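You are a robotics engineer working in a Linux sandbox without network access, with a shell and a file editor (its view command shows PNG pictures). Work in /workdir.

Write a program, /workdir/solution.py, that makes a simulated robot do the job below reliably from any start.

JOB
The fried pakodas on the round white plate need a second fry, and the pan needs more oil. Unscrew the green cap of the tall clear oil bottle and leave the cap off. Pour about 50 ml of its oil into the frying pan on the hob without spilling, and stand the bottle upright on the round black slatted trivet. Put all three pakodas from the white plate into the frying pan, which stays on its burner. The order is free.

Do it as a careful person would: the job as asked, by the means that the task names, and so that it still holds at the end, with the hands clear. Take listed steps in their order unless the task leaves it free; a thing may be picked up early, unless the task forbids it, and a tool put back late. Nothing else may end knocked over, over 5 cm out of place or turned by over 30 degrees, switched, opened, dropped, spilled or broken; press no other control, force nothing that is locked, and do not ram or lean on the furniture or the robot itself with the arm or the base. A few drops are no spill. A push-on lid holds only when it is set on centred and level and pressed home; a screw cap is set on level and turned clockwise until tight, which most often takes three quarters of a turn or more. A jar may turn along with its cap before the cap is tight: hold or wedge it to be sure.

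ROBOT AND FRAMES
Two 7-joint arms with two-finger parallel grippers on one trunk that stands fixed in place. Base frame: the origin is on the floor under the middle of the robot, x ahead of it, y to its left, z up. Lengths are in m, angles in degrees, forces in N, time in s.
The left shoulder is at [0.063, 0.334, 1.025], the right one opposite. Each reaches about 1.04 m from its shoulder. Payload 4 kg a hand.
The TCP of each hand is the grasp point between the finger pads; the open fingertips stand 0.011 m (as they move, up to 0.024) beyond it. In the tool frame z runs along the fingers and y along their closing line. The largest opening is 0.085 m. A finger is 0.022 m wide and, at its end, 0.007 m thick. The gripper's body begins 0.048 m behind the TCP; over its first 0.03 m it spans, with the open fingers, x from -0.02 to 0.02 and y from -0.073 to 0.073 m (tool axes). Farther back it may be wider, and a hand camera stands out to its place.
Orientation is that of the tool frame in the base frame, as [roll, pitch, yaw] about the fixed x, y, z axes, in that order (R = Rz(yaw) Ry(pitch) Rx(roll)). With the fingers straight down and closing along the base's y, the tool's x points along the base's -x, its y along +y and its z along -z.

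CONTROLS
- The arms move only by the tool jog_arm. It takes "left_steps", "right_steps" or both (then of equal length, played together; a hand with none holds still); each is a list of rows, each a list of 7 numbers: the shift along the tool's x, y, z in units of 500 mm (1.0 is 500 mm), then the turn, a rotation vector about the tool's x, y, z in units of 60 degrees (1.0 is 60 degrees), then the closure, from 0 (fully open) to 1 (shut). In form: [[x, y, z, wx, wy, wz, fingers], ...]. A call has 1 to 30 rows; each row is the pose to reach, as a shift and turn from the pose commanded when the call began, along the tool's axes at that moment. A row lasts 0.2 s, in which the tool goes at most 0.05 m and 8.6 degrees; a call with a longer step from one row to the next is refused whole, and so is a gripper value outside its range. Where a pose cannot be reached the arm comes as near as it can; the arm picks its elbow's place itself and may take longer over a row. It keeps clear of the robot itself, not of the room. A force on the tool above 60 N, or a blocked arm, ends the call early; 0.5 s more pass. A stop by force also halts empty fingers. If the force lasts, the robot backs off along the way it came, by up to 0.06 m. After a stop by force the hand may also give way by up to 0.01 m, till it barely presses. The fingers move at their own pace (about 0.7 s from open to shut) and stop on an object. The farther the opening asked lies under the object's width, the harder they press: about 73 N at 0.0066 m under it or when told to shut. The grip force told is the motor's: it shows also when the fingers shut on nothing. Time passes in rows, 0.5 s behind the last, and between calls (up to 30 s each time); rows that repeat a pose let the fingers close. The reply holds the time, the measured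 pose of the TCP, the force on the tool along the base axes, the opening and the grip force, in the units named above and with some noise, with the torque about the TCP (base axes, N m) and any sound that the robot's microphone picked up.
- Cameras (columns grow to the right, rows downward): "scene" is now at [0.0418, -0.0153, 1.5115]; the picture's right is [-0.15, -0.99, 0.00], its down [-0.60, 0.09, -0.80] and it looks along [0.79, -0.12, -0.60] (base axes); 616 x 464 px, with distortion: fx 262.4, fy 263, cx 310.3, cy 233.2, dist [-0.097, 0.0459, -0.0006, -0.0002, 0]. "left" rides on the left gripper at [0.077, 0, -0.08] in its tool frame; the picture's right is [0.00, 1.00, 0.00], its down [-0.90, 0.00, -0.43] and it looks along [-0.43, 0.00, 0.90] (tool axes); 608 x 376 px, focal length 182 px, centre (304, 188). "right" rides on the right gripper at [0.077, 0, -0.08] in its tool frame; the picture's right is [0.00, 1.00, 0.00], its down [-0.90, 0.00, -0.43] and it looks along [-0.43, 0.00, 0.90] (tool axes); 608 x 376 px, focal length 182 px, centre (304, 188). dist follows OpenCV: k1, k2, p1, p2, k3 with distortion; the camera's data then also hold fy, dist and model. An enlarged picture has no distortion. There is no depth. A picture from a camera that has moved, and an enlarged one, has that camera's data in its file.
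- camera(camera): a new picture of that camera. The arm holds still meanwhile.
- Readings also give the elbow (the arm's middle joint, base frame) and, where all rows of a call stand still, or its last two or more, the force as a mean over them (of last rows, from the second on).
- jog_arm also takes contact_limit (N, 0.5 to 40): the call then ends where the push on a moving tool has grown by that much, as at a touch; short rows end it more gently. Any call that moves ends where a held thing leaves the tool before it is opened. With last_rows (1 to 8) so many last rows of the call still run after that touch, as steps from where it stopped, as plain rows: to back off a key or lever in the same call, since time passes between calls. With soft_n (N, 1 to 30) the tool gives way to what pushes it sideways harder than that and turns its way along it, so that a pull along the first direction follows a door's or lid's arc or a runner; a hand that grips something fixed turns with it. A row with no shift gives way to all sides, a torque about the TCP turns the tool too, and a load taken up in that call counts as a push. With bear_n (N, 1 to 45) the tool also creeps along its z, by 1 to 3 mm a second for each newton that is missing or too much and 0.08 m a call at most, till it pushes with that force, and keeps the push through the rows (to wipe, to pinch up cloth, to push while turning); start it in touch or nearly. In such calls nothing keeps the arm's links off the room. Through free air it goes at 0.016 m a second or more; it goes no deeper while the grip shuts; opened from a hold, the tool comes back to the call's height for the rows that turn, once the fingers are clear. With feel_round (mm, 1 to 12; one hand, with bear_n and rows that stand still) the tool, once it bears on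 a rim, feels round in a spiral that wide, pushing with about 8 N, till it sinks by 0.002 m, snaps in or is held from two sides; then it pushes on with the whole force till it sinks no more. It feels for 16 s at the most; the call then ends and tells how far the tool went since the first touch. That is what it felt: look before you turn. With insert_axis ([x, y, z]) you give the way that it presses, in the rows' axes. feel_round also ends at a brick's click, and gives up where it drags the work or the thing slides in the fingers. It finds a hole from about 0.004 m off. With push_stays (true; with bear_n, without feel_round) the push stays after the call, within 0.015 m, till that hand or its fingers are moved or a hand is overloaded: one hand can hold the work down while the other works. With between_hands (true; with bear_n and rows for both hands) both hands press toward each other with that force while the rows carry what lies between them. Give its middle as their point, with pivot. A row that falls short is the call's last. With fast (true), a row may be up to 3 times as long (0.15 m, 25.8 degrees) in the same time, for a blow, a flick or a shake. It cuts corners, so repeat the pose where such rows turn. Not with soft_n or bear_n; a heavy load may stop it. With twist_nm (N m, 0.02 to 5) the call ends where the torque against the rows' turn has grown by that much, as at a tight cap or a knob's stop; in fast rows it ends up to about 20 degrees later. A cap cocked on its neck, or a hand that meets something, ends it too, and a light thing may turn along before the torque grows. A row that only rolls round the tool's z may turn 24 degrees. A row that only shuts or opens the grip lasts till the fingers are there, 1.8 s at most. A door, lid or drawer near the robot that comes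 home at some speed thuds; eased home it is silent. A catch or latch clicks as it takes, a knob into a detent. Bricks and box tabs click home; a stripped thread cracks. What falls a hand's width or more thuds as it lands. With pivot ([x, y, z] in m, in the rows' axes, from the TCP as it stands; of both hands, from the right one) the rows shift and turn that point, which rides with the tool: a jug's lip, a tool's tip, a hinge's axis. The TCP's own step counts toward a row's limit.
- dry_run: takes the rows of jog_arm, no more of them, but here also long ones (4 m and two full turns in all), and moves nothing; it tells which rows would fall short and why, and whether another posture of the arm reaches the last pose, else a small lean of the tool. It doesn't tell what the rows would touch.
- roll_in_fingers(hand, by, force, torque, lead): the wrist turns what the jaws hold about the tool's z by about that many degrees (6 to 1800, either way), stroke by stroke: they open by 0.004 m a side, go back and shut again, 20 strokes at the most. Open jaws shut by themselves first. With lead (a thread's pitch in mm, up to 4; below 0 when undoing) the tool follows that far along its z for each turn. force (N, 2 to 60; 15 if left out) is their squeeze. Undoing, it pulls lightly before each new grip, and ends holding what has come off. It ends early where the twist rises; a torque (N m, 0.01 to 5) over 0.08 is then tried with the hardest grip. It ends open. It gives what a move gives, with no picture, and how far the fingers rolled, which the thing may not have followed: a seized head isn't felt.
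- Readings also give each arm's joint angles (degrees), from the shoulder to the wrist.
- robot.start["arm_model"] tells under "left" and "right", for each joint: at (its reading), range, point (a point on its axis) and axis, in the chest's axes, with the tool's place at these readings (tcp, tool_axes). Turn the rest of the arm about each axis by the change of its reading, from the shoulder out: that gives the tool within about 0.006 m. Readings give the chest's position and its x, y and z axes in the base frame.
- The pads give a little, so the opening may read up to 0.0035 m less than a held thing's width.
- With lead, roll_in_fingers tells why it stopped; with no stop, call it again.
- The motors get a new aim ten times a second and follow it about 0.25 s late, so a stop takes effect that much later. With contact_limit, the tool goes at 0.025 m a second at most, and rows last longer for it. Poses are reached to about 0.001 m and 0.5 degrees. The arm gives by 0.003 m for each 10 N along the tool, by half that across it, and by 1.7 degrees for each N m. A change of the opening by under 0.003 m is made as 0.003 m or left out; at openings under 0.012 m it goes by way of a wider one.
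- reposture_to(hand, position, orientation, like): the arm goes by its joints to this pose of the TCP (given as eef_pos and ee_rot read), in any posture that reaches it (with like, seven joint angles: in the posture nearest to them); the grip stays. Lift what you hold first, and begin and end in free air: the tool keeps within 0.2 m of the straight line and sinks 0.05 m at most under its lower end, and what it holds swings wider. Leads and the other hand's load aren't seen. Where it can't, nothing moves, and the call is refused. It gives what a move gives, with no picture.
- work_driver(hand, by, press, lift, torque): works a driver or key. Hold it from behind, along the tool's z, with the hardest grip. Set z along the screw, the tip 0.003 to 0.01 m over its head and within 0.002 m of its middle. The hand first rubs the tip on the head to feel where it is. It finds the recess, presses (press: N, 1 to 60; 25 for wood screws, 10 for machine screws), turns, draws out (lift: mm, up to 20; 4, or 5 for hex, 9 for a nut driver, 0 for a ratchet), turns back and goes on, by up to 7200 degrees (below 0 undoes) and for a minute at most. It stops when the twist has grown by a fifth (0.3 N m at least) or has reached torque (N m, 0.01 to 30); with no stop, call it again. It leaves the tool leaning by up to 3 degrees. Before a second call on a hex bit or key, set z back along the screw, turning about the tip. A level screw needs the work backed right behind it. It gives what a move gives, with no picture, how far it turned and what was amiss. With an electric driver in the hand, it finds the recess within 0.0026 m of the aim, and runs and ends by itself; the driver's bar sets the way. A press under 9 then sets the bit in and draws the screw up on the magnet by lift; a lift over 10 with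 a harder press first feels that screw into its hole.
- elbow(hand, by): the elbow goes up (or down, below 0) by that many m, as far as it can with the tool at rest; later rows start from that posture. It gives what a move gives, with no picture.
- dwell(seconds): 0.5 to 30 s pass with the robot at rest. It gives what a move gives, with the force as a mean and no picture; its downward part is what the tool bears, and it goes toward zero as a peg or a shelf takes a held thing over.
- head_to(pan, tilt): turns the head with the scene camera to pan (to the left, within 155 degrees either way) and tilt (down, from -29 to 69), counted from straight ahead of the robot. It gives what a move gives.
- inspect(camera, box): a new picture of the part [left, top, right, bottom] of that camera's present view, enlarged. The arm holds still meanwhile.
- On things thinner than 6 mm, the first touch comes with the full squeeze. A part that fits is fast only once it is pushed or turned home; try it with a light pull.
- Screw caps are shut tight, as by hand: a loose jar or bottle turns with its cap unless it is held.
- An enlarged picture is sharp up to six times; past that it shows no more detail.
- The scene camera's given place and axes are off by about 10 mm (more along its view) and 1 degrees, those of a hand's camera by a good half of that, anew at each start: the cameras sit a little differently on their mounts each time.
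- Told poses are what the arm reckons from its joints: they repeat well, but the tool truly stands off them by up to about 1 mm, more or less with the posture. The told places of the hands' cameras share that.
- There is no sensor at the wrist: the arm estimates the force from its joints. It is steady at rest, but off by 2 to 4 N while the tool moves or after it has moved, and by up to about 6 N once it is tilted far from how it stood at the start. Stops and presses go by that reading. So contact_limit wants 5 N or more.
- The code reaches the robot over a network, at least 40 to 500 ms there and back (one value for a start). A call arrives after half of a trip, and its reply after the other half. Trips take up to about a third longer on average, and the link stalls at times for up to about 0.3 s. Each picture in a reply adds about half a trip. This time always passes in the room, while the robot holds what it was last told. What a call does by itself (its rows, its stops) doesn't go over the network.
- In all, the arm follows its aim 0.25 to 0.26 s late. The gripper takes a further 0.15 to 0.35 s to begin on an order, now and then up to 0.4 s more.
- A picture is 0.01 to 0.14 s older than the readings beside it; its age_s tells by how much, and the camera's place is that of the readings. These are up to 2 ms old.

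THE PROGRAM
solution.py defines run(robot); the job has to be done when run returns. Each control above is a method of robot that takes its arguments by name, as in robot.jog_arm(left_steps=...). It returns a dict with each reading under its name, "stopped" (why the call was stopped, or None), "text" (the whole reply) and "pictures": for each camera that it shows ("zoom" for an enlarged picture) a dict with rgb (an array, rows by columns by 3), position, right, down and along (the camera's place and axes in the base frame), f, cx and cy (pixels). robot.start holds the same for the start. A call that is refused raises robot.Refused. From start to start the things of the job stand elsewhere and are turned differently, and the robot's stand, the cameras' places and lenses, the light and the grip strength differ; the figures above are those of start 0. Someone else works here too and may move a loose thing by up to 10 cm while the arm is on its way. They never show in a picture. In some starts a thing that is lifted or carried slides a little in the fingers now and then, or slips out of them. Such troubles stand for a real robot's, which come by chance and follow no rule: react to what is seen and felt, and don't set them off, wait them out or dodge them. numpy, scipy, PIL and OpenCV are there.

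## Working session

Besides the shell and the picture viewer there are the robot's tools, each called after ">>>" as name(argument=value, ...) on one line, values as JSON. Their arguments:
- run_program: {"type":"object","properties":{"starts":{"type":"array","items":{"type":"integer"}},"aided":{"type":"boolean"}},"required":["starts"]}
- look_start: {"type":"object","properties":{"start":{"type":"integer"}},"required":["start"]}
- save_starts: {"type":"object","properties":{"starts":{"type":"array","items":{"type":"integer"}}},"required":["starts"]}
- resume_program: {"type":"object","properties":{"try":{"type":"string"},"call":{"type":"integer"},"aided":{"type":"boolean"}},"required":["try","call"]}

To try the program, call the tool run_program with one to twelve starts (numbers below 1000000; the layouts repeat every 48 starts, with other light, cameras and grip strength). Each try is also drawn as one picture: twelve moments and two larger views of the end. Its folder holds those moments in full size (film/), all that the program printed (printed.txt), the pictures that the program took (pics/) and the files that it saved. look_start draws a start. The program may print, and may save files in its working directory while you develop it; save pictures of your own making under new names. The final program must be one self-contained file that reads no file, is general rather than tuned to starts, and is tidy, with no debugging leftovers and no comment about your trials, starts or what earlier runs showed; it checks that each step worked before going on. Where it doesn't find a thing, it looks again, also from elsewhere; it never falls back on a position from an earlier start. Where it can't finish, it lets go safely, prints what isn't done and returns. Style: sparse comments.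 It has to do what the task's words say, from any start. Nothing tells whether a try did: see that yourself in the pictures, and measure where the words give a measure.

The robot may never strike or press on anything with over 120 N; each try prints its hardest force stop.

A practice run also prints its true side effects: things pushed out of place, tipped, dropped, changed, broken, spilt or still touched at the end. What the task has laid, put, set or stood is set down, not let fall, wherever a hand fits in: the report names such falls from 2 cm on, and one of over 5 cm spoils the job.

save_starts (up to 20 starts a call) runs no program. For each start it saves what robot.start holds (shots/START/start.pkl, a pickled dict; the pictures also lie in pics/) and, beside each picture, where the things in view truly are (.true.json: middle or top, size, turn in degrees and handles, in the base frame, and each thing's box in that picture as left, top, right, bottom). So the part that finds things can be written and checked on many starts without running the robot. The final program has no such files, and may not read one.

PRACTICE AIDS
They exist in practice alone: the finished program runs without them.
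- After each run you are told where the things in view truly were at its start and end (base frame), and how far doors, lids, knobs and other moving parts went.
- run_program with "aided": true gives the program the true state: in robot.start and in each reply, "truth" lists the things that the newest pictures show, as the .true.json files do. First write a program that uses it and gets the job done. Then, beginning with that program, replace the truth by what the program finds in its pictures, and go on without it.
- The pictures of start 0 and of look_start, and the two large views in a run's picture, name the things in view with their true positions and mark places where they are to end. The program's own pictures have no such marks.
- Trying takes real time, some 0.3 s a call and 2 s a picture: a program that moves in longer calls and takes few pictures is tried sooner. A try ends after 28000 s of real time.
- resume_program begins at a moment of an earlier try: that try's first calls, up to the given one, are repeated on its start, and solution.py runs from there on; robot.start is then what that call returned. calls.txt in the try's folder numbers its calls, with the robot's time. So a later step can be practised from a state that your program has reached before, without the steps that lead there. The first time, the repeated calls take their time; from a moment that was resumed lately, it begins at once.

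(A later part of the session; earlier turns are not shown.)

```bash
cd /workdir; ls -R runs/005_start8; cut -c1-600 runs/005_start8/printed.txt | grep -v -E "^(left|right|chest)_?" ; cat runs/005_start8/calls.txt | cut -c1-200
```

```text
runs/005_start8:
calls.txt
film
film.png
pics
printed.txt
solution.py

runs/005_start8/film:
00_0s.png
01_0s.png
02_0s.png
03_3s.png
04_3s.png
05_3s.png
06_3s.png
07_3s.png
08_3s.png
09_8s.png
10_8s.png
11_8s.png

runs/005_start8/pics:
000_left.json
000_left.png
000_right.json
000_right.png
000_scene.json
000_scene.png
003_scene.json
003_scene.png
004_zoom.json
004_zoom.png
005_zoom.json
005_zoom.png
006_zoom.json
006_zoom.png
007_zoom.json
007_zoom.png
[{'name': 'sunflower oil bottle', 'centre': [0.408, -0.21, 1.006], 'size': [0.08, 0.08, 0.273], 'yaw': 180.0, 'tilt': 0, 'foot_top_z': [0.87, 1.143]}, {'name': 'frying pan', 'centre': [0.804, -0.076, 0.948], 'size': [0.37, 0.205, 0.065], 'yaw': -114.0, 'tilt': 0, 'foot_top_z': [0.916, 0.981], 'handles': [[0.759, -0.178, 0.968]]}, {'name': 'trivet', 'top': [0.529, 0.012, 0.888], 'size': [0.122, 0.122], 'yaw': 148.0}, {'name': 'pakoda', 'centre': [0.485, 0.32, 0.889], 'size': [0.037, 0.032, 0.025], 'yaw': -90.0, 'tilt': 0, 'foot_top_z': [0.876, 0.901]}, {'name': 'pakoda', 'centre': [0.485, 0.24,
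['Refused', 'start']
t: 1.5
head pan, tilt: [4.7, 52.0] dict_keys([]) ['stopped', 'text', 't', 'left_eef_pos', 'left_ee_rot', 'left_wrist_force', 'left_moment', 'left_grip_width', 'left_gripper_force', 'left_joint angles', 'left_elbow', 'right_eef_pos', 'right_ee_rot', 'right_wrist_force', 'right_moment', 'right_grip_width', 'right_gripper_force', 'right_joint angles', 'right_elbow', 'right hand out of reach, approached as far as the arm can', "left joints allow a turn about the tool's z of", "right joints allow a turn about the tool's z of", 'chest position', 'chest axes', 'head pan, tilt', 'truth', 'pictures']
t: 3.0
head pan, tilt: [-10.0, 45.1] dict_keys([])
taken dict_keys(['scene'])
3.78 times; it has an f, cx and cy of its own {'position': array([ 0.0345, -0.016 ,  1.4981]), 'right': array([-0.1739, -0.9848,  0.    ]), 'down': array([-0.6972,  0.1231, -0.7062]), 'along': array([ 0.6955, -0.1228, -0.708 ]), 'f': 1091.8, 'cx': 88.7, 'cy': 119.3, 'age_s': 0.043, 'rgb': (462, 616, 3)}
3.79 times; it has an f, cx and cy of its own {'position': array([ 0.0345, -0.016 ,  1.4981]), 'right': array([-0.1739, -0.9848,  0.    ]), 'down': array([-0.6972,  0.1231, -0.7062]), 'along': array([ 0.6955, -0.1228, -0.708 ]), 'f': 1095.6, 'cx': 398.2, 'cy': 417.0, 'age_s': 0.022, 'rgb': (462, 616, 3)}
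4.91 times; it has an f, cx and cy of its own {'position': array([ 0.0345, -0.016 ,  1.4981]), 'right': array([-0.1739, -0.9848,  0.    ]), 'down': array([-0.6972,  0.1231, -0.7062]), 'along': array([ 0.6955, -0.1228, -0.708 ]), 'f': 1420.5, 'cx': 1039.2, 'cy': -43.7, 'age_s': 0.035, 'rgb': (462, 616, 3)}
5.07 times; it has an f, cx and cy of its own {'position': array([ 0.0345, -0.016 ,  1.4981]), 'right': array([-0.1739, -0.9848,  0.    ]), 'down': array([-0.6972,  0.1231, -0.7062]), 'along': array([ 0.6955, -0.1228, -0.708 ]), 'f': 1465.6, 'cx': 525.7, 'cy': 51.8, 'age_s': 0.034, 'rgb': (462, 616, 3)}
t: 7.2
head pan, tilt: [-10.0, 45.1]
{'stopped': None, 'text': 'right hand would fall short: row 1 (row 1: joint 6 at its end (1 is at the shoulder); short by 0.01 m and 3.0 degrees; another posture of the arm reaches the last pose)', 'right hand would fall short': 'row 1 (row 1: joint 6 at its end (1 is at the shoulder); short by 0.01 m and 3.0 degrees; another posture of the arm reaches the last pose)', 'truth': [{'name': 'sunflower oil bottle', 'centre': [0.408, -0.21, 1.006], 'size': [0.08, 0.08, 0.273], 'yaw': 180.0, 'tilt': 0, 'foot_top_z': [0.87, 1.143]}, {'name': 'frying pan', 'centre': [0.804, -0.076, 0.948], 'size': [0.
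1 1.5 s jog_arm
2 3.0 s head_to
3 3.3 s camera
4 3.8 s inspect
5 4.2 s inspect
6 4.7 s inspect
7 5.2 s inspect
8 7.2 s dwell
9 7.5 s dry_run
```

```bash
cd /workdir; cat > mont.py <<'E'
import sys
from PIL import Image
out=sys.argv[1]; cols=int(sys.argv[2]); sc=float(sys.argv[3]); fs=sys.argv[4:]
ims=[Image.open(f).convert('RGB') for f in fs]
w=max(i.width for i in ims); h=max(i.height for i in ims)
W=Image.new('RGB',(w*cols,h*((len(ims)+cols-1)//cols)))
for k,m in enumerate(ims): W.paste(m,(w*(k%cols),h*(k//cols)))
if sc!=1: W=W.resize((int(W.width*sc),int(W.height*sc)),Image.LANCZOS)
W.save(out)
E
python3 mont.py pics/m.png 2 1 runs/005_start8/pics/00[4-7]_zoom.png; sed -n 3,30p runs/005_start8/printed.txt | cut -c1-300
```

```text
t: 1.5
left_eef_pos: [0.3473, 0.2456, 1.2542]
left_ee_rot: [-179.7, 0.2, 180.0]
left_wrist_force: [-1.1, 0.5, 0.4]
left_moment: [-0.12, -0.11, -0.08]
left_grip_width: 0.0853
left_gripper_force: 0.1
left_joint angles: [17.8, 0.9, 1.9, 67.1, -0.2, 111.8, 164.0]
left_elbow: [0.0678, 0.3331, 1.4461]
right_eef_pos: [0.3597, -0.1076, 1.2744]
right_ee_rot: [179.3, 0.6, -179.9]
right_wrist_force: [1.0, 0.9, -0.4]
right_moment: [-0.13, -0.11, 0.17]
right_grip_width: 0.0853
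right_gripper_force: 0.0
right_joint angles: [33.7, 12.7, -3.8, 49.1, 0.7, 117.3, 143.0]
right_elbow: [0.1391, -0.2829, 1.4352]
right hand out of reach, approached as far as the arm can: row 4 (row 4: joint 6 at its end (1 is at the shoulder); short by 0.01 m and 1.0 degrees)
left joints allow a turn about the tool's z of: [10.0, -330.0]
right joints allow a turn about the tool's z of: [320.0, -30.0]
chest position: [-0.0001, -0.0, 1.0248]
chest axes: [[1.0, 0.0, 0.0], [0.0, 1.0, 0.0], [0.0, 0.0, 1.0]]
head pan, tilt: [4.7, 52.0] dict_keys([]) ['stopped', 'text', 't', 'left_eef_pos', 'left_ee_rot', 'left_wrist_force', 'left_moment', 'left_grip_width', 'left_gripper_force', 'left_joint angles', 'left_elbow', 'right_eef_pos', 'right_ee_rot', 'right_wrist_force', 'right_moment', 'right_grip_width', '
t: 3.0
left_eef_pos: [0.3474, 0.2451, 1.2542]
left_ee_rot: [-179.9, 0.2, -180.0]
left_wrist_force: [-0.8, 0.4, 0.5]
left_moment: [-0.15, -0.08, -0.06]
```

View /workdir/pics/m.png

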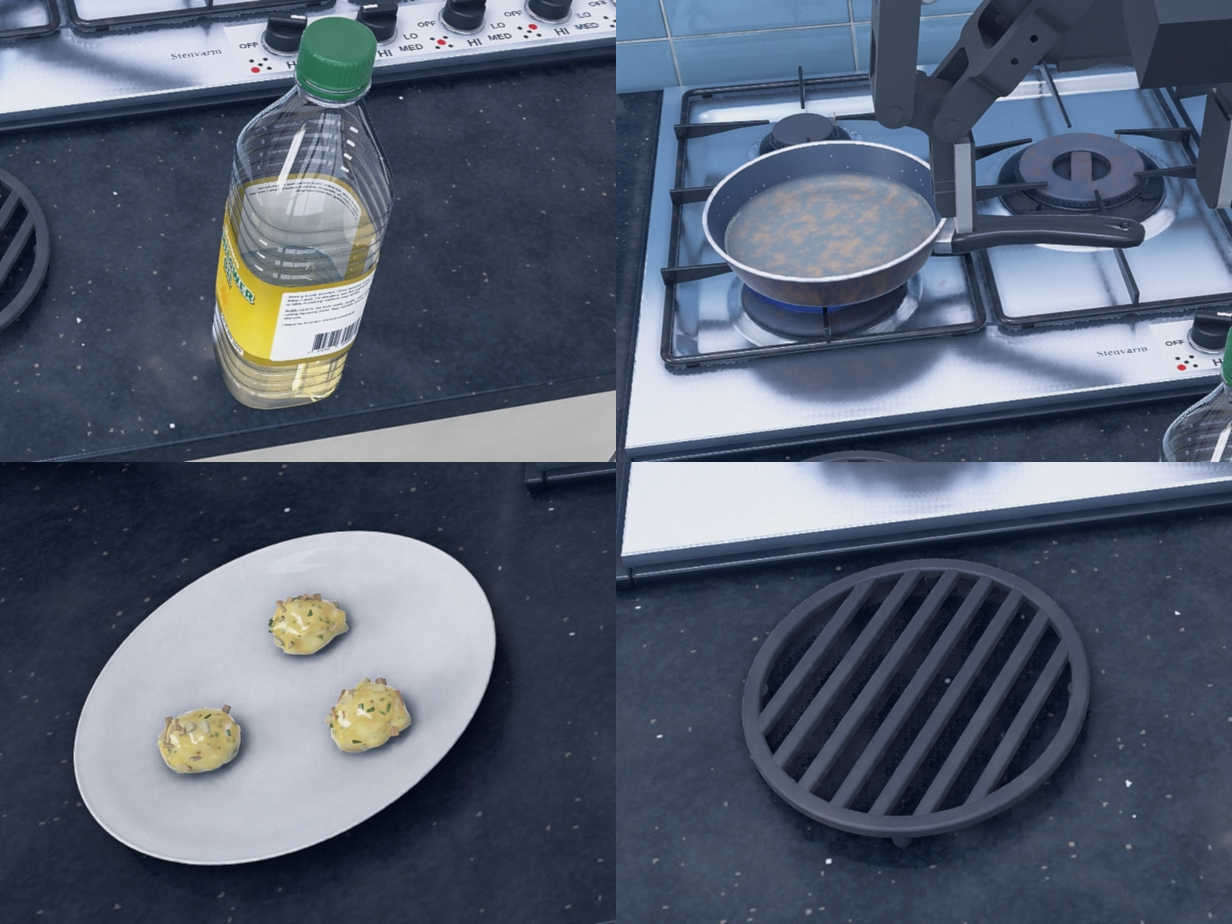

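```bash
mkdir -p /workdir/dev; cd /workdir/dev; cat > kin.py <<'E'
import numpy as np
from scipy.spatial.transform import Rotation as Rot

UP = np.array([0.0, 0.0, 1.0])


def unit(v):
    v = np.asarray(v, float)
    return v / np.linalg.norm(v)


def turn(axis, deg):
    x, y, z = unit(axis)
    k = np.array([[0, -z, y], [z, 0, -x], [-y, x, 0]])
    a = np.radians(deg)
    return np.eye(3) + np.sin(a) * k + (1 - np.cos(a)) * k @ k


def heading(deg):
    return np.array([np.cos(np.radians(deg)), np.sin(np.radians(deg)), 0.0])


def tool_axes(yaw, pitch, roll=0.0):
    """Fingers toward yaw and pitch degrees below level; at roll 0 the camera is on the upper side."""
    z = heading(yaw) * np.cos(np.radians(pitch)) - UP * np.sin(np.radians(pitch))
    y = heading(yaw - 90)
    return np.column_stack([np.cross(y, z), y, z]) @ turn(UP, roll)


class Chain:
    def __init__(self, model, chest, chest_axes):
        axes = np.array(chest_axes, float).T
        self.at = np.array(model['at'], float)
        self.low, self.high = np.array(model['range'], float).T
        self.point = np.array(model['point']) @ axes.T + chest
        self.axis = np.array(model['axis']) @ axes.T
        self.tcp = axes @ model['tcp'] + chest
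        self.axes = axes @ np.array(model['tool_axes']).T

    def forward(self, q):
        R, t, points, axes = np.eye(3), np.zeros(3), [], []
        for p, a, d in zip(self.point, self.axis, q - self.at):
            points.append(R @ p + t)
            axes.append(R @ a)
            step = turn(a, d)
            t = t + R @ (p - step @ p)
            R = R @ step
        return R @ self.tcp + t, R @ self.axes, np.array(points), np.array(axes)

    def solve(self, pos, R, q, margin=4.0, pull=0.0, steps=60):
        q = np.array(q, float)
        mid, half = (self.low + self.high) / 2, (self.high - self.low) / 2
        for i in range(steps):
            p, Q, points, axes = self.forward(q)
            err = np.r_[pos - p, 0.3 * Rot.from_matrix(R @ Q.T).as_rotvec()]
            done = np.linalg.norm(err) < 5e-4
            if done and (not pull or i > steps // 2):
                return q
            J = np.vstack([np.cross(axes, p - points).T, 0.3 * axes.T])
            inv = J.T @ np.linalg.inv(J @ J.T + 1e-4 * np.eye(6))
            dq = np.degrees(inv @ err)
            if pull and i <= steps // 2:
                dq -= pull * (np.eye(7) - inv @ J) @ ((q - mid) / half) ** 5
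            q = np.clip(q + dq / max(1, np.abs(dq).max() / 15), self.low + margin, self.high - margin)
        return None
E
cat > reach.py <<'E'
from kin import *
import pickle
d=pickle.load(open('../shots/0/start.pkl','rb'))
C={h:Chain(d['arm_model'][h],np.array(d['chest position']),d['chest axes']) for h in ('left','right')}
rng=np.random.default_rng(0)
def sols(h,pos,R,n=12):
    c=C[h];out=[]
    for i in range(n):
        q0=c.at+rng.normal(0,1,7)*[30,20,30,20,60,60,100]*(i>0)
        q=c.solve(np.array(pos),R,np.clip(q0,c.low+5,c.high-5),margin=2,pull=20)
        if q is not None: out.append(q)
    return out
if __name__=='__main__':
    np.set_printoptions(precision=0,suppress=True)
    print(tool_axes(180,90))
    for z in (1.137,1.2):
      for r in (0.25,0.3,0.4,0.5,0.55,0.6,0.65,0.7):
        s=[]
        for pitch in (90,85,80,70):
            S=sols('right',[0.063+r,-0.334,z],tool_axes(0,pitch),3)
            s.append(S[0] if S else None)
        print(z,r,*s)
E
python3 reach.py
```

```text
[[-1.  0. -0.]
 [ 0.  1.  0.]
 [ 0.  0. -1.]]
1.137 0.25 [-36.  -9. -28.  97.  -4.  91.   8.] None None [ 39. -27.  19. 111.  16.  76. -22.]
1.137 0.3 [15. -2. 15. 92.  1. 90.  0.] [23. -6. 21. 95.  2. 85. -2.] [ 24. -10.  20.  99.   4.  80.  -4.] [  97.  -40.   40.  107. -138.  -93.  125.]
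1.137 0.4 [15. 12. 20. 76. -4. 92.  5.] [10.  8. 13. 81. -2. 86.  3.] [11.  5. 13. 86. -1. 80.  2.] [-100.  -18.  -74.   94.  -26.   73.   28.]
1.137 0.5 [-28.  42. -77.  53.  44. 109. -27.] [-2. 23. -2. 61.  1. 91. -0.] [-3. 19. -4. 67.  1. 84. -0.] [ 3. 11.  5. 80. -2. 68.  2.]
1.137 0.55 None [  8.  31.  19.  48. -10.  97.   6.] [ -7.  27. -13.  56.   6.  88.  -3.] [-4. 19. -5. 71.  2. 71. -1.]
1.137 0.6 None [  3.  42.  11.  29.  -8. 105.   3.] [ -8.  37. -21.  40.  14.  94.  -6.] [-25.  34. -52.  58.  32.  80. -18.]
1.137 0.65 None None [ -6.  54. -65.  13.  59. 110.  -7.] [  9.  35.  23.  46. -16.  81.   8.]
1.137 0.7 None None None [-10.  53. -68.  22.  60.  97. -11.]
1.2 0.25 [-13.  -7.  -9.  85.  -1. 102.   3.] [ -0. -11.   1.  88.   0.  98.   1.] [-50. -17. -28.  90. -12.  95.  20.] [-40. -24. -17.  98. -15.  87.  22.]
1.2 0.3 [ 13.  -1.  14.  79.   0. 102.   1.] [-38.  -4. -33.  82.  -3.  97.   5.] [ 3. -8.  3. 86.  0. 92.  0.] [  6. -16.   5.  94.   2.  81.  -1.]
1.2 0.4 [ 13.  13.  20.  63.  -5. 104.   5.] [ 8.  9. 12. 68. -2. 98.  3.] [ 8.  5. 10. 73. -1. 91.  2.] [-95.  -8. -79.  82. -13.  80.  14.]
1.2 0.5 [  8.  31.  22.  37. -12. 113.   7.] [-10.  26. -20.  45.  10. 105.  -5.] [-5. 21. -7. 53.  3. 96. -1.] [ 1. 12.  2. 68. -1. 80.  1.]
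1.2 0.55 None [164. -40. 128.  29.  36. 114. -10.] [-16.  34. -43.  38.  26. 104. -11.] [-5. 20. -7. 57.  3. 83. -1.]
1.2 0.6 None None [ -3.  43. -17.  14.  15. 113.  -2.] [-23.  38. -65.  43.  44.  95. -18.]
1.2 0.65 None None None [-12.  46. -65.  23.  55. 102. -11.]
1.2 0.7 None None None None
```

```bash
cd /workdir/dev; cat > rob.py <<'E'

OPEN = 0.085


class Body:
    def __init__(self, robot):
        self.robot = robot
        self.now = dict(robot.start)
        s = robot.start
        self.chain = {h: Chain(s['arm_model'][h], np.array(s['chest position']), s['chest axes'])
                      for h in ('left', 'right')}
        self.closure = {'left': 0.0, 'right': 0.0}
        self.truth = s.get('truth')

    def call(self, name, **args):
        reply = getattr(self.robot, name)(**args)
        if 'left_eef_pos' in reply:
            self.now = reply
        if reply.get('truth'):
            self.truth = reply['truth']
        return reply

    def pos(self, hand):
        return np.array(self.now[hand + '_eef_pos'])

    def axes(self, hand):
        return Rot.from_euler('xyz', self.now[hand + '_ee_rot'], degrees=True).as_matrix()

    def joints(self, hand):
        return np.array(self.now[hand + '_joint angles'])

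    def width(self, hand):
        return self.now[hand + '_grip_width']

    def force(self, hand):
        return np.array(self.now.get(hand + '_mean force', self.now[hand + '_wrist_force']))

    def play(self, hand, poses, **options):
        for i in range(0, len(poses), 30):
            p0, R0 = self.pos(hand), self.axes(hand)
            rows = [[*map(float, R0.T @ (p - p0) / 0.5),
                     *map(float, Rot.from_matrix(R0.T @ R).as_rotvec(degrees=True) / 60), self.closure[hand]]
                    for p, R in poses[i:i + 30]]
            reply = self.call('jog_arm', **{hand + '_steps': rows}, **options)
            if reply['stopped']:
                break
        return reply

    def move(self, hand, pos=None, R=None, step=0.03, angle=6.0, about=None, **options):
        p0, R0 = self.pos(hand), self.axes(hand)
        pos = p0 if pos is None else np.asarray(pos, float)
        R = R0 if R is None else R
        about = np.zeros(3) if about is None else about
        a, b = p0 + R0 @ about, pos + R @ about
        w = Rot.from_matrix(R0.T @ R).as_rotvec()
        sweep = np.linalg.norm(b - a) + np.linalg.norm(w) * np.linalg.norm(about)
        n = int(np.ceil(max(sweep / step, np.degrees(np.linalg.norm(w)) / angle, 1)))
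        poses = []
        for s in np.arange(1, n + 1) / n:
            Q = R0 @ Rot.from_rotvec(s * w).as_matrix()
            poses.append((a + s * (b - a) - Q @ about, Q))
        return self.play(hand, poses, **options)

    def grip(self, hand, width):
        self.closure[hand] = float(np.clip(1 - width / OPEN, 0, 1))
        self.call('jog_arm', **{hand + '_steps': [[0] * 6 + [self.closure[hand]]] * 2})
        return self.width(hand)

    def repose(self, hand, pos, R, like=None):
        args = dict(hand=hand, position=[float(v) for v in pos],
                    orientation=[float(v) for v in Rot.from_matrix(R).as_euler('xyz', degrees=True)])
        if like is not None:
            args['like'] = [float(v) for v in like]
        return self.call('reposture_to', **args)

    def picture(self, camera):
        return self.call('camera', camera=camera)['pictures'][camera]

    def zoom(self, camera, box):
        return self.call('inspect', camera=camera, box=[int(v) for v in box])['pictures']['zoom']

    def show(self, tag, hand):
        n = self.now
        print(tag, 't', n['t'], 'pos', n[hand + '_eef_pos'], 'rot', n[hand + '_ee_rot'], 'F', self.force(hand).tolist(), 'M', n[hand + '_moment'],
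              'w', n[hand + '_grip_width'], n[hand + '_gripper_force'], 'q', n[hand + '_joint angles'], n['stopped'] or '',
              {k: v for k, v in n.items() if not k.startswith(('left_', 'right_', 'chest', 'head', 'left joints', 'right joints')) and k not in ('t', 'text', 'stopped', 'pictures', 'truth', 'arm_model')} or '')

    def true(self, name):
        return [t for t in self.truth if t['name'] == name and 'centre' in t]


def project(pic, points):
    d = np.asarray(points, float) - pic['position']
    z = d @ pic['along']
    x, y = d @ pic['right'] / z, d @ pic['down'] / z
    if pic.get('dist') is not None:
        k1, k2, p1, p2, k3 = pic['dist']
        r = x * x + y * y
        s = 1 + r * (k1 + r * (k2 + r * k3))
        x, y = x * s + 2 * p1 * x * y + p2 * (r + 2 * x * x), y * s + p1 * (r + 2 * y * y) + 2 * p2 * x * y
    return np.stack([pic['cx'] + pic['f'] * x, pic['cy'] + pic.get('fy', pic['f']) * y], -1)

E
cat > r2.py <<'E'
from reach import *
np.set_printoptions(precision=0,suppress=True,linewidth=150)
for pos,yaw in (([0.408,-0.02,0.99],-90),([0.408,-0.21,0.99],-90),([0.5,-0.1,0.99],-45),([0.8,0.1,1.1],-10)):
    print(pos,yaw)
    for q in sols('left',pos,tool_axes(yaw,0),8): print(q, C['left'].forward(q)[2][3]*100)
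E
python3 r2.py
```

```text
[0.408, -0.02, 0.99] -90
[ 138. -102.   90.  127.   58.    9.   41.] [37. 60. 95.]
[-29.  66. -53. 124.  94. -44.  -5.] [ 39.  52. 120.]
[0.408, -0.21, 0.99] -90
[  44.   51.   15.  113. -126.   90.  160.] [ 30.  11. 129.]
[ -9.  99. -90. 111. 173.  12. -74.] [47. 41. 97.]
[ 73. 121. 121. 114. 143. 109.  50.] [18. -1. 80.]
[  49.   53.   23.  113. -129.   95.  156.] [ 28.   8. 128.]
[  46.   52.   18.  113. -127.   91.  158.] [ 30.  10. 128.]
[  48.   52.   21.  113. -128.   93.  157.] [ 29.   9. 128.]
[  41.   51.   12.  113. -125.   88.  161.] [ 31.  12. 129.]
[  41.   51.   11.  113. -125.   88.  161.] [ 31.  12. 129.]
[0.5, -0.1, 0.99] -45
[ 44.  48.   1. 133.   2. -92.  -1.] [ 29.  11. 130.]
[ 33.  50. -14. 133.   3. -91.  11.] [ 33.  16. 130.]
[ 34.  50. -13. 133.   3. -91.  10.] [ 33.  16. 130.]
[0.8, 0.1, 1.1] -10
[  65.   80.   95.  102. -167.   48.   87.] [ 25.  -4. 109.]
[ 22.  40.   1. 101. -15. -52.   9.] [ 31.  23. 135.]
[ 19.  41.  -4. 101. -15. -53.  12.] [ 32.  25. 134.]
[  65.   81.   96.  102. -166.   49.   85.] [ 25.  -4. 108.]
[  65.   73.   87.  102. -170.   47.   98.] [ 24.  -3. 114.]
```

```bash
cd /workdir/dev; cat > e1.py <<'E'
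def run(robot):
    b=Body(robot)
    B=np.array(b.true('sunflower oil bottle')[0]['centre'])
    b.move('right',[0.38,-0.42,1.25]); b.show('r away','right')
    b.move('left',[0.42,0.15,1.22]); b.show('l','left')
    R=tool_axes(-90,0)
    p=np.array([B[0],B[1]+0.2,1.05])
    q=b.chain['left'].solve(p,R,[20,50,-10,120,60,-70,0],pull=10); print(q)
    b.repose('left',p,R,q); b.show('side','left')
    pic=b.picture('left')
    b.move('left',[B[0],B[1]+0.2,0.97],R); b.show('side','left')
    pic=b.picture('left')
    c=project(pic,B)
    b.zoom('left',[c[0]-130,c[1]-130,c[0]+130,c[1]+110])
    b.move('left',[B[0],B[1]+0.07,0.97],R); b.move('left',[B[0],B[1]+0.07,0.97],R); b.show('pre','left')
    b.picture('left')
    b.move('left',[B[0],B[1]+0.003,0.97],R,step=0.005,contact_limit=8); b.show('in','left')
    b.picture('left')
    for w in (0.081,0.078,0.075,0.07,0.0):
        b.grip('left',w); b.show('grip %g'%w,'left')
    b.picture('left')
    b.picture('scene'); print(b.true('sunflower oil bottle'))
    b.call('dwell',seconds=2); b.show('dwell','left')
    Rr=b.axes('right')
    b.move('right',[B[0],B[1],1.22]); b.show('over','right')
    b.picture('right')
    b.move('right',[B[0],B[1],1.14],step=0.02); b.show('down','right')
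    b.picture('right')
    b.grip('right',0); b.show('cap','right')
    b.picture('scene')
E
cat > mk.sh <<'E'
#!/bin/bash
cd /workdir/dev; cat kin.py rob.py "$@" > ../solution.py
E
chmod +x mk.sh; ./mk.sh e1.py
```

```text
(no output)
```

>>> run_program(starts=[8], aided=true)

```text
start 8: the program ran to its end; ended at 49 s after 26 calls; force stops 0; side effects: oil bottle is still touched; oil bottle/cap is still touched; picture: runs/006_start8/film.png
truly, at the start (base frame, m): sunflower oil bottle middle [0.408, -0.21, 1.006], turned 180.0 degrees; frying pan middle [0.804, -0.076, 0.948], turned -114.0 degrees; trivet top [0.529, 0.012, 0.888], turned 148.0 degrees; pakoda middle [0.485, 0.32, 0.889], turned -90.0 degrees; pakoda middle [0.485, 0.24, 0.888], turned -90.0 degrees; pakoda middle [0.55, 0.28, 0.889], turned -90.0 degrees; lid middle [0.408, -0.21, 1.137], turned 180.0 degrees; trivet middle [0.529, 0.012, 0.879], turned 148.0 degrees; side plate middle [0.51, 0.28, 0.88], turned -90.0 degrees
truly, at the end (base frame, m): sunflower oil bottle middle [0.408, -0.211, 1.006], turned 180.0 degrees; frying pan middle [0.804, -0.076, 0.948], turned -114.0 degrees; trivet top [0.529, 0.012, 0.888], turned 148.0 degrees; pakoda middle [0.485, 0.32, 0.889], turned -90.0 degrees; pakoda middle [0.485, 0.24, 0.888], turned -90.0 degrees; pakoda middle [0.55, 0.28, 0.889], turned -90.0 degrees; lid middle [0.408, -0.211, 1.137], turned 180.0 degrees; trivet middle [0.529, 0.012, 0.879], turned 148.0 degrees; front left knob middle [0.688, -0.3, 0.904], turned to 160.0 degrees (shut 0.0, open 160.0); back left knob middle [0.688, -0.378, 0.904], turned to 0.0 degrees (shut 0.0, open 160.0); middle knob middle [0.688, -0.456, 0.904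], turned to 0.0 degrees (shut 0.0, open 160.0); back right knob middle [0.688, -0.534, 0.904], turned to 0.0 degrees (shut 0.0, open 160.0)
truly, parts that move: front left knob turns from 0 (shut) to 160 (open) degrees: 160 at the start, 160 to 160 on the way, 160 at the end; back left knob turns from 0 (shut) to 160 (open) degrees: 0 at the start, 0 to 0 on the way, 0 at the end; middle knob turns from 0 (shut) to 160 (open) degrees: 0 at the start, 0 to 0 on the way, 0 at the end; back right knob turns from 0 (shut) to 160 (open) degrees: 0 at the start, 0 to 0 on the way, 0 at the end
ot = runpy.run_path("solution.py")["run"](Robot())
side t 17.6 pos [0.4081, -0.0098, 1.0498] rot [66.5, -90.0, 23.7] F [-1.3, 1.9, -1.0] M [-0.09, -0.09, 0.09] w 0.0853 0.0 q [-11.1, 41.4, -22.0, 124.9, 88.1, -74.6, -14.6]  
side t 19.6 pos [0.4072, -0.0102, 0.9698] rot [58.4, -89.8, 31.3] F [-1.2, 2.1, 0.6] M [-0.05, -0.03, 0.16] w 0.0853 0.0 q [-9.8, 54.9, -20.0, 123.9, 89.0, -73.8, -2.7]  
pre t 23.3 pos [0.4079, -0.1392, 0.9701] rot [71.5, -89.8, 18.5] F [0.0, 2.6, -0.9] M [-0.27, 0.01, -0.14] w 0.0853 0.0 q [5.6, 57.2, -26.8, 117.8, 70.6, -66.5, 0.0]  
in t 27.4 pos [0.409, -0.2075, 0.9691] rot [-153.4, -89.6, -116.6] F [-1.7, 2.8, -1.5] M [-0.48, -0.08, 0.08] w 0.0853 0.1 q [13.8, 58.3, -28.3, 111.2, 63.6, -62.3, -0.7]  
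grip 0.081 t 29.6 pos [0.409, -0.2073, 0.9691] rot [-153.7, -89.6, -116.3] F [-1.61, 2.81, -1.51] M [-0.49, -0.08, 0.06] w 0.0814 0.1 q [13.7, 58.3, -28.3, 111.3, 63.6, -62.3, -0.6]  
grip 0.078 t 30.9 pos [0.4088, -0.2073, 0.9692] rot [-151.2, -89.5, -118.8] F [-1.83, 2.86, -1.4] M [-0.42, -0.13, 0.07] w 0.0788 2.4 q [13.7, 58.3, -28.3, 111.3, 63.6, -62.3, -0.6]  
grip 0.075 t 33.2 pos [0.4089, -0.2073, 0.9692] rot [-149.6, -89.6, -120.4] F [-1.94, 2.97, -1.4] M [-0.4, -0.1, 0.11] w 0.077 15.9 q [13.7, 58.4, -28.3, 111.3, 63.6, -62.4, -0.6]  
grip 0.07 t 35.3 pos [0.4085, -0.207, 0.9693] rot [-154.6, -89.6, -115.4] F [-1.81, 3.28, -1.47] M [-0.26, -0.05, 0.27] w 0.0752 43.4 q [13.7, 58.4, -28.3, 111.3, 63.6, -62.4, -0.7]  
grip 0 t 37.0 pos [0.4085, -0.2068, 0.9693] rot [-154.8, -89.6, -115.2] F [-1.89, 3.63, -1.52] M [-0.25, -0.1, 0.23] w 0.0749 62.3 q [13.7, 58.3, -28.3, 111.3, 63.7, -62.4, -0.7]  
[{'name': 'sunflower oil bottle', 'centre': [0.408, -0.211, 1.006], 'size': [0.08, 0.08, 0.273], 'yaw': 180.0, 'tilt': 0, 'foot_top_z': [0.87, 1.143]}]
dwell t 40.9 pos [0.4085, -0.2068, 0.9693] rot [-154.7, -89.6, -115.3] F [-1.92, 3.91, -1.61] M [-0.27, -0.1, 0.22] w 0.0745 62.2 q [13.7, 58.3, -28.3, 111.3, 63.6, -62.4, -0.7]  
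over t 43.3 pos [0.4081, -0.2098, 1.2199] rot [-179.8, 0.0, -179.9] F [0.9, -0.2, 1.4] M [0.0, 0.03, 0.0] w 0.0853 0.0 q [-25.2, 20.0, -71.9, 62.8, 20.3, 109.7, 141.6]  
down t 45.4 pos [0.4077, -0.2101, 1.1401] rot [180.0, 0.0, -179.9] F [-0.2, -0.6, 2.6] M [-0.01, -0.19, 0.11] w 0.0853 0.0 q [-32.5, 19.1, -73.2, 79.8, 18.4, 94.3, 141.7]  
cap t 47.9 pos [0.4076, -0.2102, 1.1404] rot [180.0, 0.1, -179.9] F [0.07, -0.53, 2.47] M [-0.05, -0.05, 0.1] w 0.036 68.9 q [-32.6, 19.0, -73.3, 79.8, 18.3, 94.2, 141.8]
```

```bash
cd /workdir; head -5 runs/006_start8/printed.txt; ls runs/006_start8/pics/*.png; python3 mont.py pics/m.png 3 1 $(ls runs/006_start8/pics/*.png | grep -v 000_)
```

```text
r away t 4.5 pos [0.3805, -0.4192, 1.2505] rot [179.8, 0.2, -179.8] F [0.5, 3.4, 1.3] M [-0.65, -0.07, 0.06] w 0.0853 0.1 q [-68.3, 18.2, -82.1, 61.4, 19.7, 114.5, 175.3]  
l t 5.9 pos [0.4205, 0.15, 1.2199] rot [-179.9, 0.1, 180.0] F [-1.6, 0.2, 1.1] M [0.01, -0.2, -0.07] w 0.0853 0.0 q [24.2, 14.3, -3.1, 57.8, 0.8, 107.8, 152.9]  
[-10.88339352  41.49298036 -21.72385731 124.69923789  88.25593889
 -74.80991846 -14.94681304]
runs/006_start8/pics/000_left.png
runs/006_start8/pics/000_right.png
runs/006_start8/pics/000_scene.png
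runs/006_start8/pics/006_left.png
runs/006_start8/pics/008_left.png
runs/006_start8/pics/009_zoom.png
runs/006_start8/pics/013_left.png
runs/006_start8/pics/015_left.png
runs/006_start8/pics/023_left.png
runs/006_start8/pics/024_scene.png
runs/006_start8/pics/028_right.png
runs/006_start8/pics/030_right.png
runs/006_start8/pics/032_scene.png
```

View /workdir/pics/m.png

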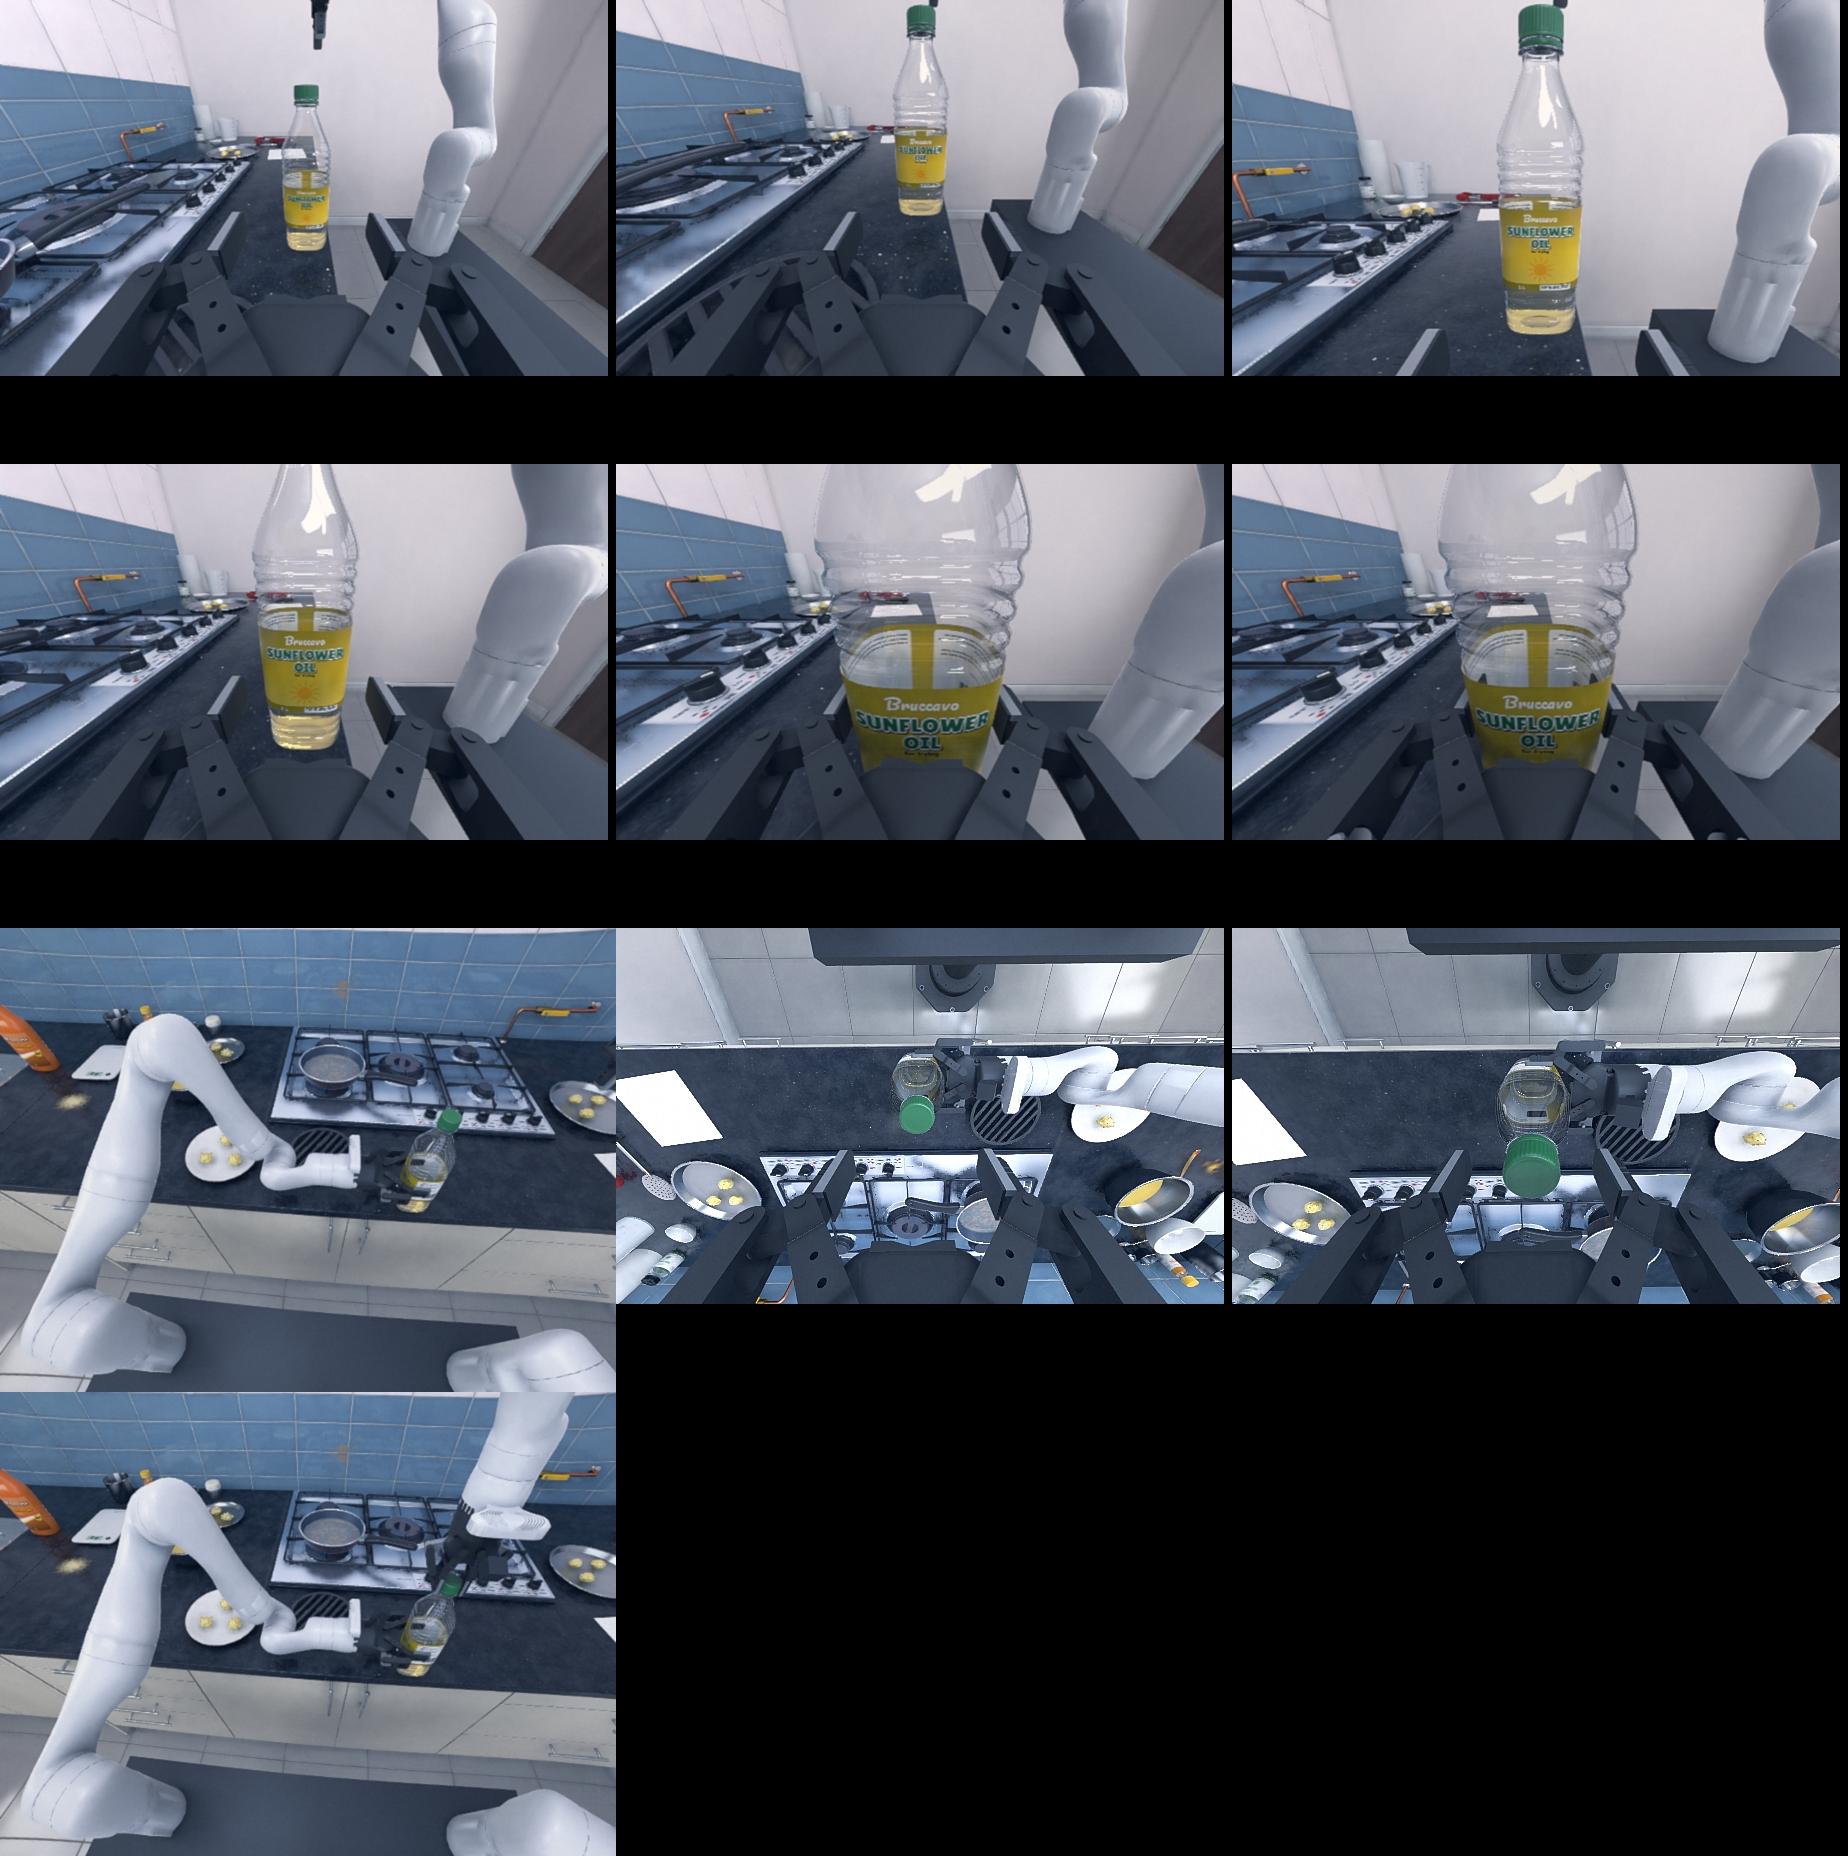

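```bash
cd /workdir; tail -5 runs/006_start8/calls.txt; cd dev; python3 - <<'E'
s=open('rob.py').read()
s=s.replace("""        self.chain = {h: Chain(s['arm_model'][h], np.array(s['chest position']), s['chest axes'])
                      for h in ('left', 'right')}""","""        if 'arm_model' not in s:
            import pickle
            s = pickle.load(open('/workdir/shots/0/start.pkl', 'rb'))
        self.chain = {h: Chain(s['arm_model'][h], np.array(s['chest position']), s['chest axes'])
                      for h in ('left', 'right')}
        s = robot.start""")
open('rob.py','w').write(s)
E
cat > e2.py <<'E'
def run(robot):
    print(robot.start.keys())
    b=Body(robot); b.closure={'left':1.0,'right':1.0}
    r=b.call('roll_in_fingers',hand='right',by=-720,force=40,torque=2.0,lead=-3)
    print(r['text'])
    b.show('r','right'); b.show('l','left')
    b.picture('right')
    b.move('right',b.pos('right')+[0,0,0.03],step=0.005,contact_limit=10); b.show('r','right')
    p=b.picture('scene'); c=project(p,[0.408,-0.21,1.14]); b.zoom('scene',[c[0]-50,c[1]-40,c[0]+50,c[1]+40])
    print(b.true('lid'),b.true('sunflower oil bottle'))
E
./mk.sh e2.py
```

```text
22 43.6 s camera
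23 45.4 s jog_arm
24 45.7 s camera
25 47.9 s jog_arm
26 48.2 s camera
```

>>> resume_program(try="006_start8", call=26, aided=true)

```text
start 8: the program ran to its end; ended at 93 s after 5 calls; force stops 0; side effects: oil bottle is still touched; oil bottle/cap is still touched; picture: runs/007_start8/film.png
truly, at the start (base frame, m): sunflower oil bottle middle [0.408, -0.21, 1.006], turned 180.0 degrees; frying pan middle [0.804, -0.076, 0.948], turned -114.0 degrees; trivet top [0.529, 0.012, 0.888], turned 148.0 degrees; pakoda middle [0.485, 0.32, 0.889], turned -90.0 degrees; pakoda middle [0.485, 0.24, 0.888], turned -90.0 degrees; pakoda middle [0.55, 0.28, 0.889], turned -90.0 degrees; lid middle [0.408, -0.21, 1.137], turned 180.0 degrees; trivet middle [0.529, 0.012, 0.879], turned 148.0 degrees; side plate middle [0.51, 0.28, 0.88], turned -90.0 degrees
truly, at the end (base frame, m): sunflower oil bottle middle [0.408, -0.212, 1.006], turned -180.0 degrees; frying pan middle [0.804, -0.076, 0.948], turned -114.0 degrees; trivet top [0.529, 0.012, 0.888], turned 148.0 degrees; pakoda middle [0.485, 0.32, 0.889], turned -90.0 degrees; pakoda middle [0.485, 0.24, 0.888], turned -90.0 degrees; pakoda middle [0.55, 0.28, 0.889], turned -90.0 degrees; lid middle [0.408, -0.213, 1.176], turned -130.0 degrees; trivet middle [0.529, 0.012, 0.879], turned 148.0 degrees; front left knob middle [0.688, -0.3, 0.904], turned to 160.0 degrees (shut 0.0, open 160.0); back left knob middle [0.688, -0.378, 0.904], turned to 0.0 degrees (shut 0.0, open 160.0); middle knob middle [0.688, -0.456, 0.904], turned to 0.0 degrees (shut 0.0, open 160.0); back right knob middle [0.688, -0.534, 0.904], turned to 0.0 degrees (shut 0.0, open 160.0)
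truly, parts that move: front left knob turns from 0 (shut) to 160 (open) degrees: 160 at the start, 160 to 160 on the way, 160 at the end; back left knob turns from 0 (shut) to 160 (open) degrees: 0 at the start, 0 to 0 on the way, 0 at the end; middle knob turns from 0 (shut) to 160 (open) degrees: 0 at the start, 0 to 0 on the way, 0 at the end; back right knob turns from 0 (shut) to 160 (open) degrees: 0 at the start, 0 to 0 on the way, 0 at the end
dict_keys(['stopped', 'text', 't', 'left_eef_pos', 'left_ee_rot', 'left_wrist_force', 'left_moment', 'left_grip_width', 'left_gripper_force', 'left_joint angles', 'left_elbow', 'right_eef_pos', 'right_ee_rot', 'right_wrist_force', 'right_moment', 'right_grip_width', 'right_gripper_force', 'right_joint angles', 'right_elbow', 'chest position', 'chest axes', 'head pan, tilt', 'taken', 'truth', 'pictures', 'arm_model'])
t: 88.9
left_eef_pos: [0.4084, -0.207, 0.9693]
left_ee_rot: [-153.3, -89.6, -116.4]
left_wrist_force: [-1.6, 1.8, -1.1]
left_moment: [-0.11, -0.22, 0.13]
left_grip_width: 0.0709
left_gripper_force: 61.6
left_joint angles: [13.8, 58.3, -28.4, 111.7, 62.9, -62.4, -0.1]
left_elbow: [0.4081, 0.2509, 1.2481]
right_eef_pos: [0.4072, -0.2131, 1.1504]
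right_ee_rot: [-179.7, 0.0, -130.1]
right_wrist_force: [0.4, 1.4, 0.1]
right_moment: [-0.04, -0.02, -0.01]
right_grip_width: 0.036
right_gripper_force: 66.4
right_joint angles: [-34.4, 32.1, -96.1, 78.2, 33.2, 103.3, 175.5]
right_elbow: [0.233, -0.4629, 1.385]
chest position: [-0.0001, -0.0, 1.0248]
chest axes: [[1.0, 0.0, 0.0], [0.0, 1.0, 0.0], [0.0, 0.0, 1.0]]
head pan, tilt: [4.7, 52.0]
fingers rolled: -410.0
strokes: 3
stopped: it has come off its thread and is still held
r t 88.9 pos [0.4072, -0.2131, 1.1504] rot [-179.7, 0.0, -130.1] F [0.4, 1.4, 0.1] M [-0.04, -0.02, -0.01] w 0.036 66.4 q [-34.4, 32.1, -96.1, 78.2, 33.2, 103.3, 175.5] it has come off its thread and is still held {'fingers rolled': -410.0, 'strokes': 3}
l t 88.9 pos [0.4084, -0.207, 0.9693] rot [-153.3, -89.6, -116.4] F [-1.6, 1.8, -1.1] M [-0.11, -0.22, 0.13] w 0.0709 61.6 q [13.8, 58.3, -28.4, 111.7, 62.9, -62.4, -0.1] it has come off its thread and is still held {'fingers rolled': -410.0, 'strokes': 3}
r t 91.6 pos [0.4066, -0.2128, 1.1799] rot [-179.7, 0.0, -130.1] F [0.7, 2.0, -0.1] M [-0.4, 0.03, 0.05] w 0.036 66.0 q [-32.0, 32.2, -97.5, 72.4, 34.2, 108.9, 175.4]  
[{'name': 'lid', 'centre': [0.408, -0.213, 1.176], 'size': [0.037, 0.037, 0.018], 'yaw': -130.0, 'tilt': 0, 'foot_top_z': [1.167, 1.185]}] [{'name': 'sunflower oil bottle', 'centre': [0.408, -0.212, 1.006], 'size': [0.08, 0.08, 0.273], 'yaw': -180.0, 'tilt': 0, 'foot_top_z': [0.87, 1.143]}]
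```

```bash
cd /workdir; ls runs/007_start8/pics/*.png; python3 mont.py pics/m.png 3 1 $(ls runs/007_start8/pics/*.png | tail -3)
```

```text
runs/007_start8/pics/034_scene.png
runs/007_start8/pics/037_right.png
runs/007_start8/pics/039_scene.png
runs/007_start8/pics/040_zoom.png
```

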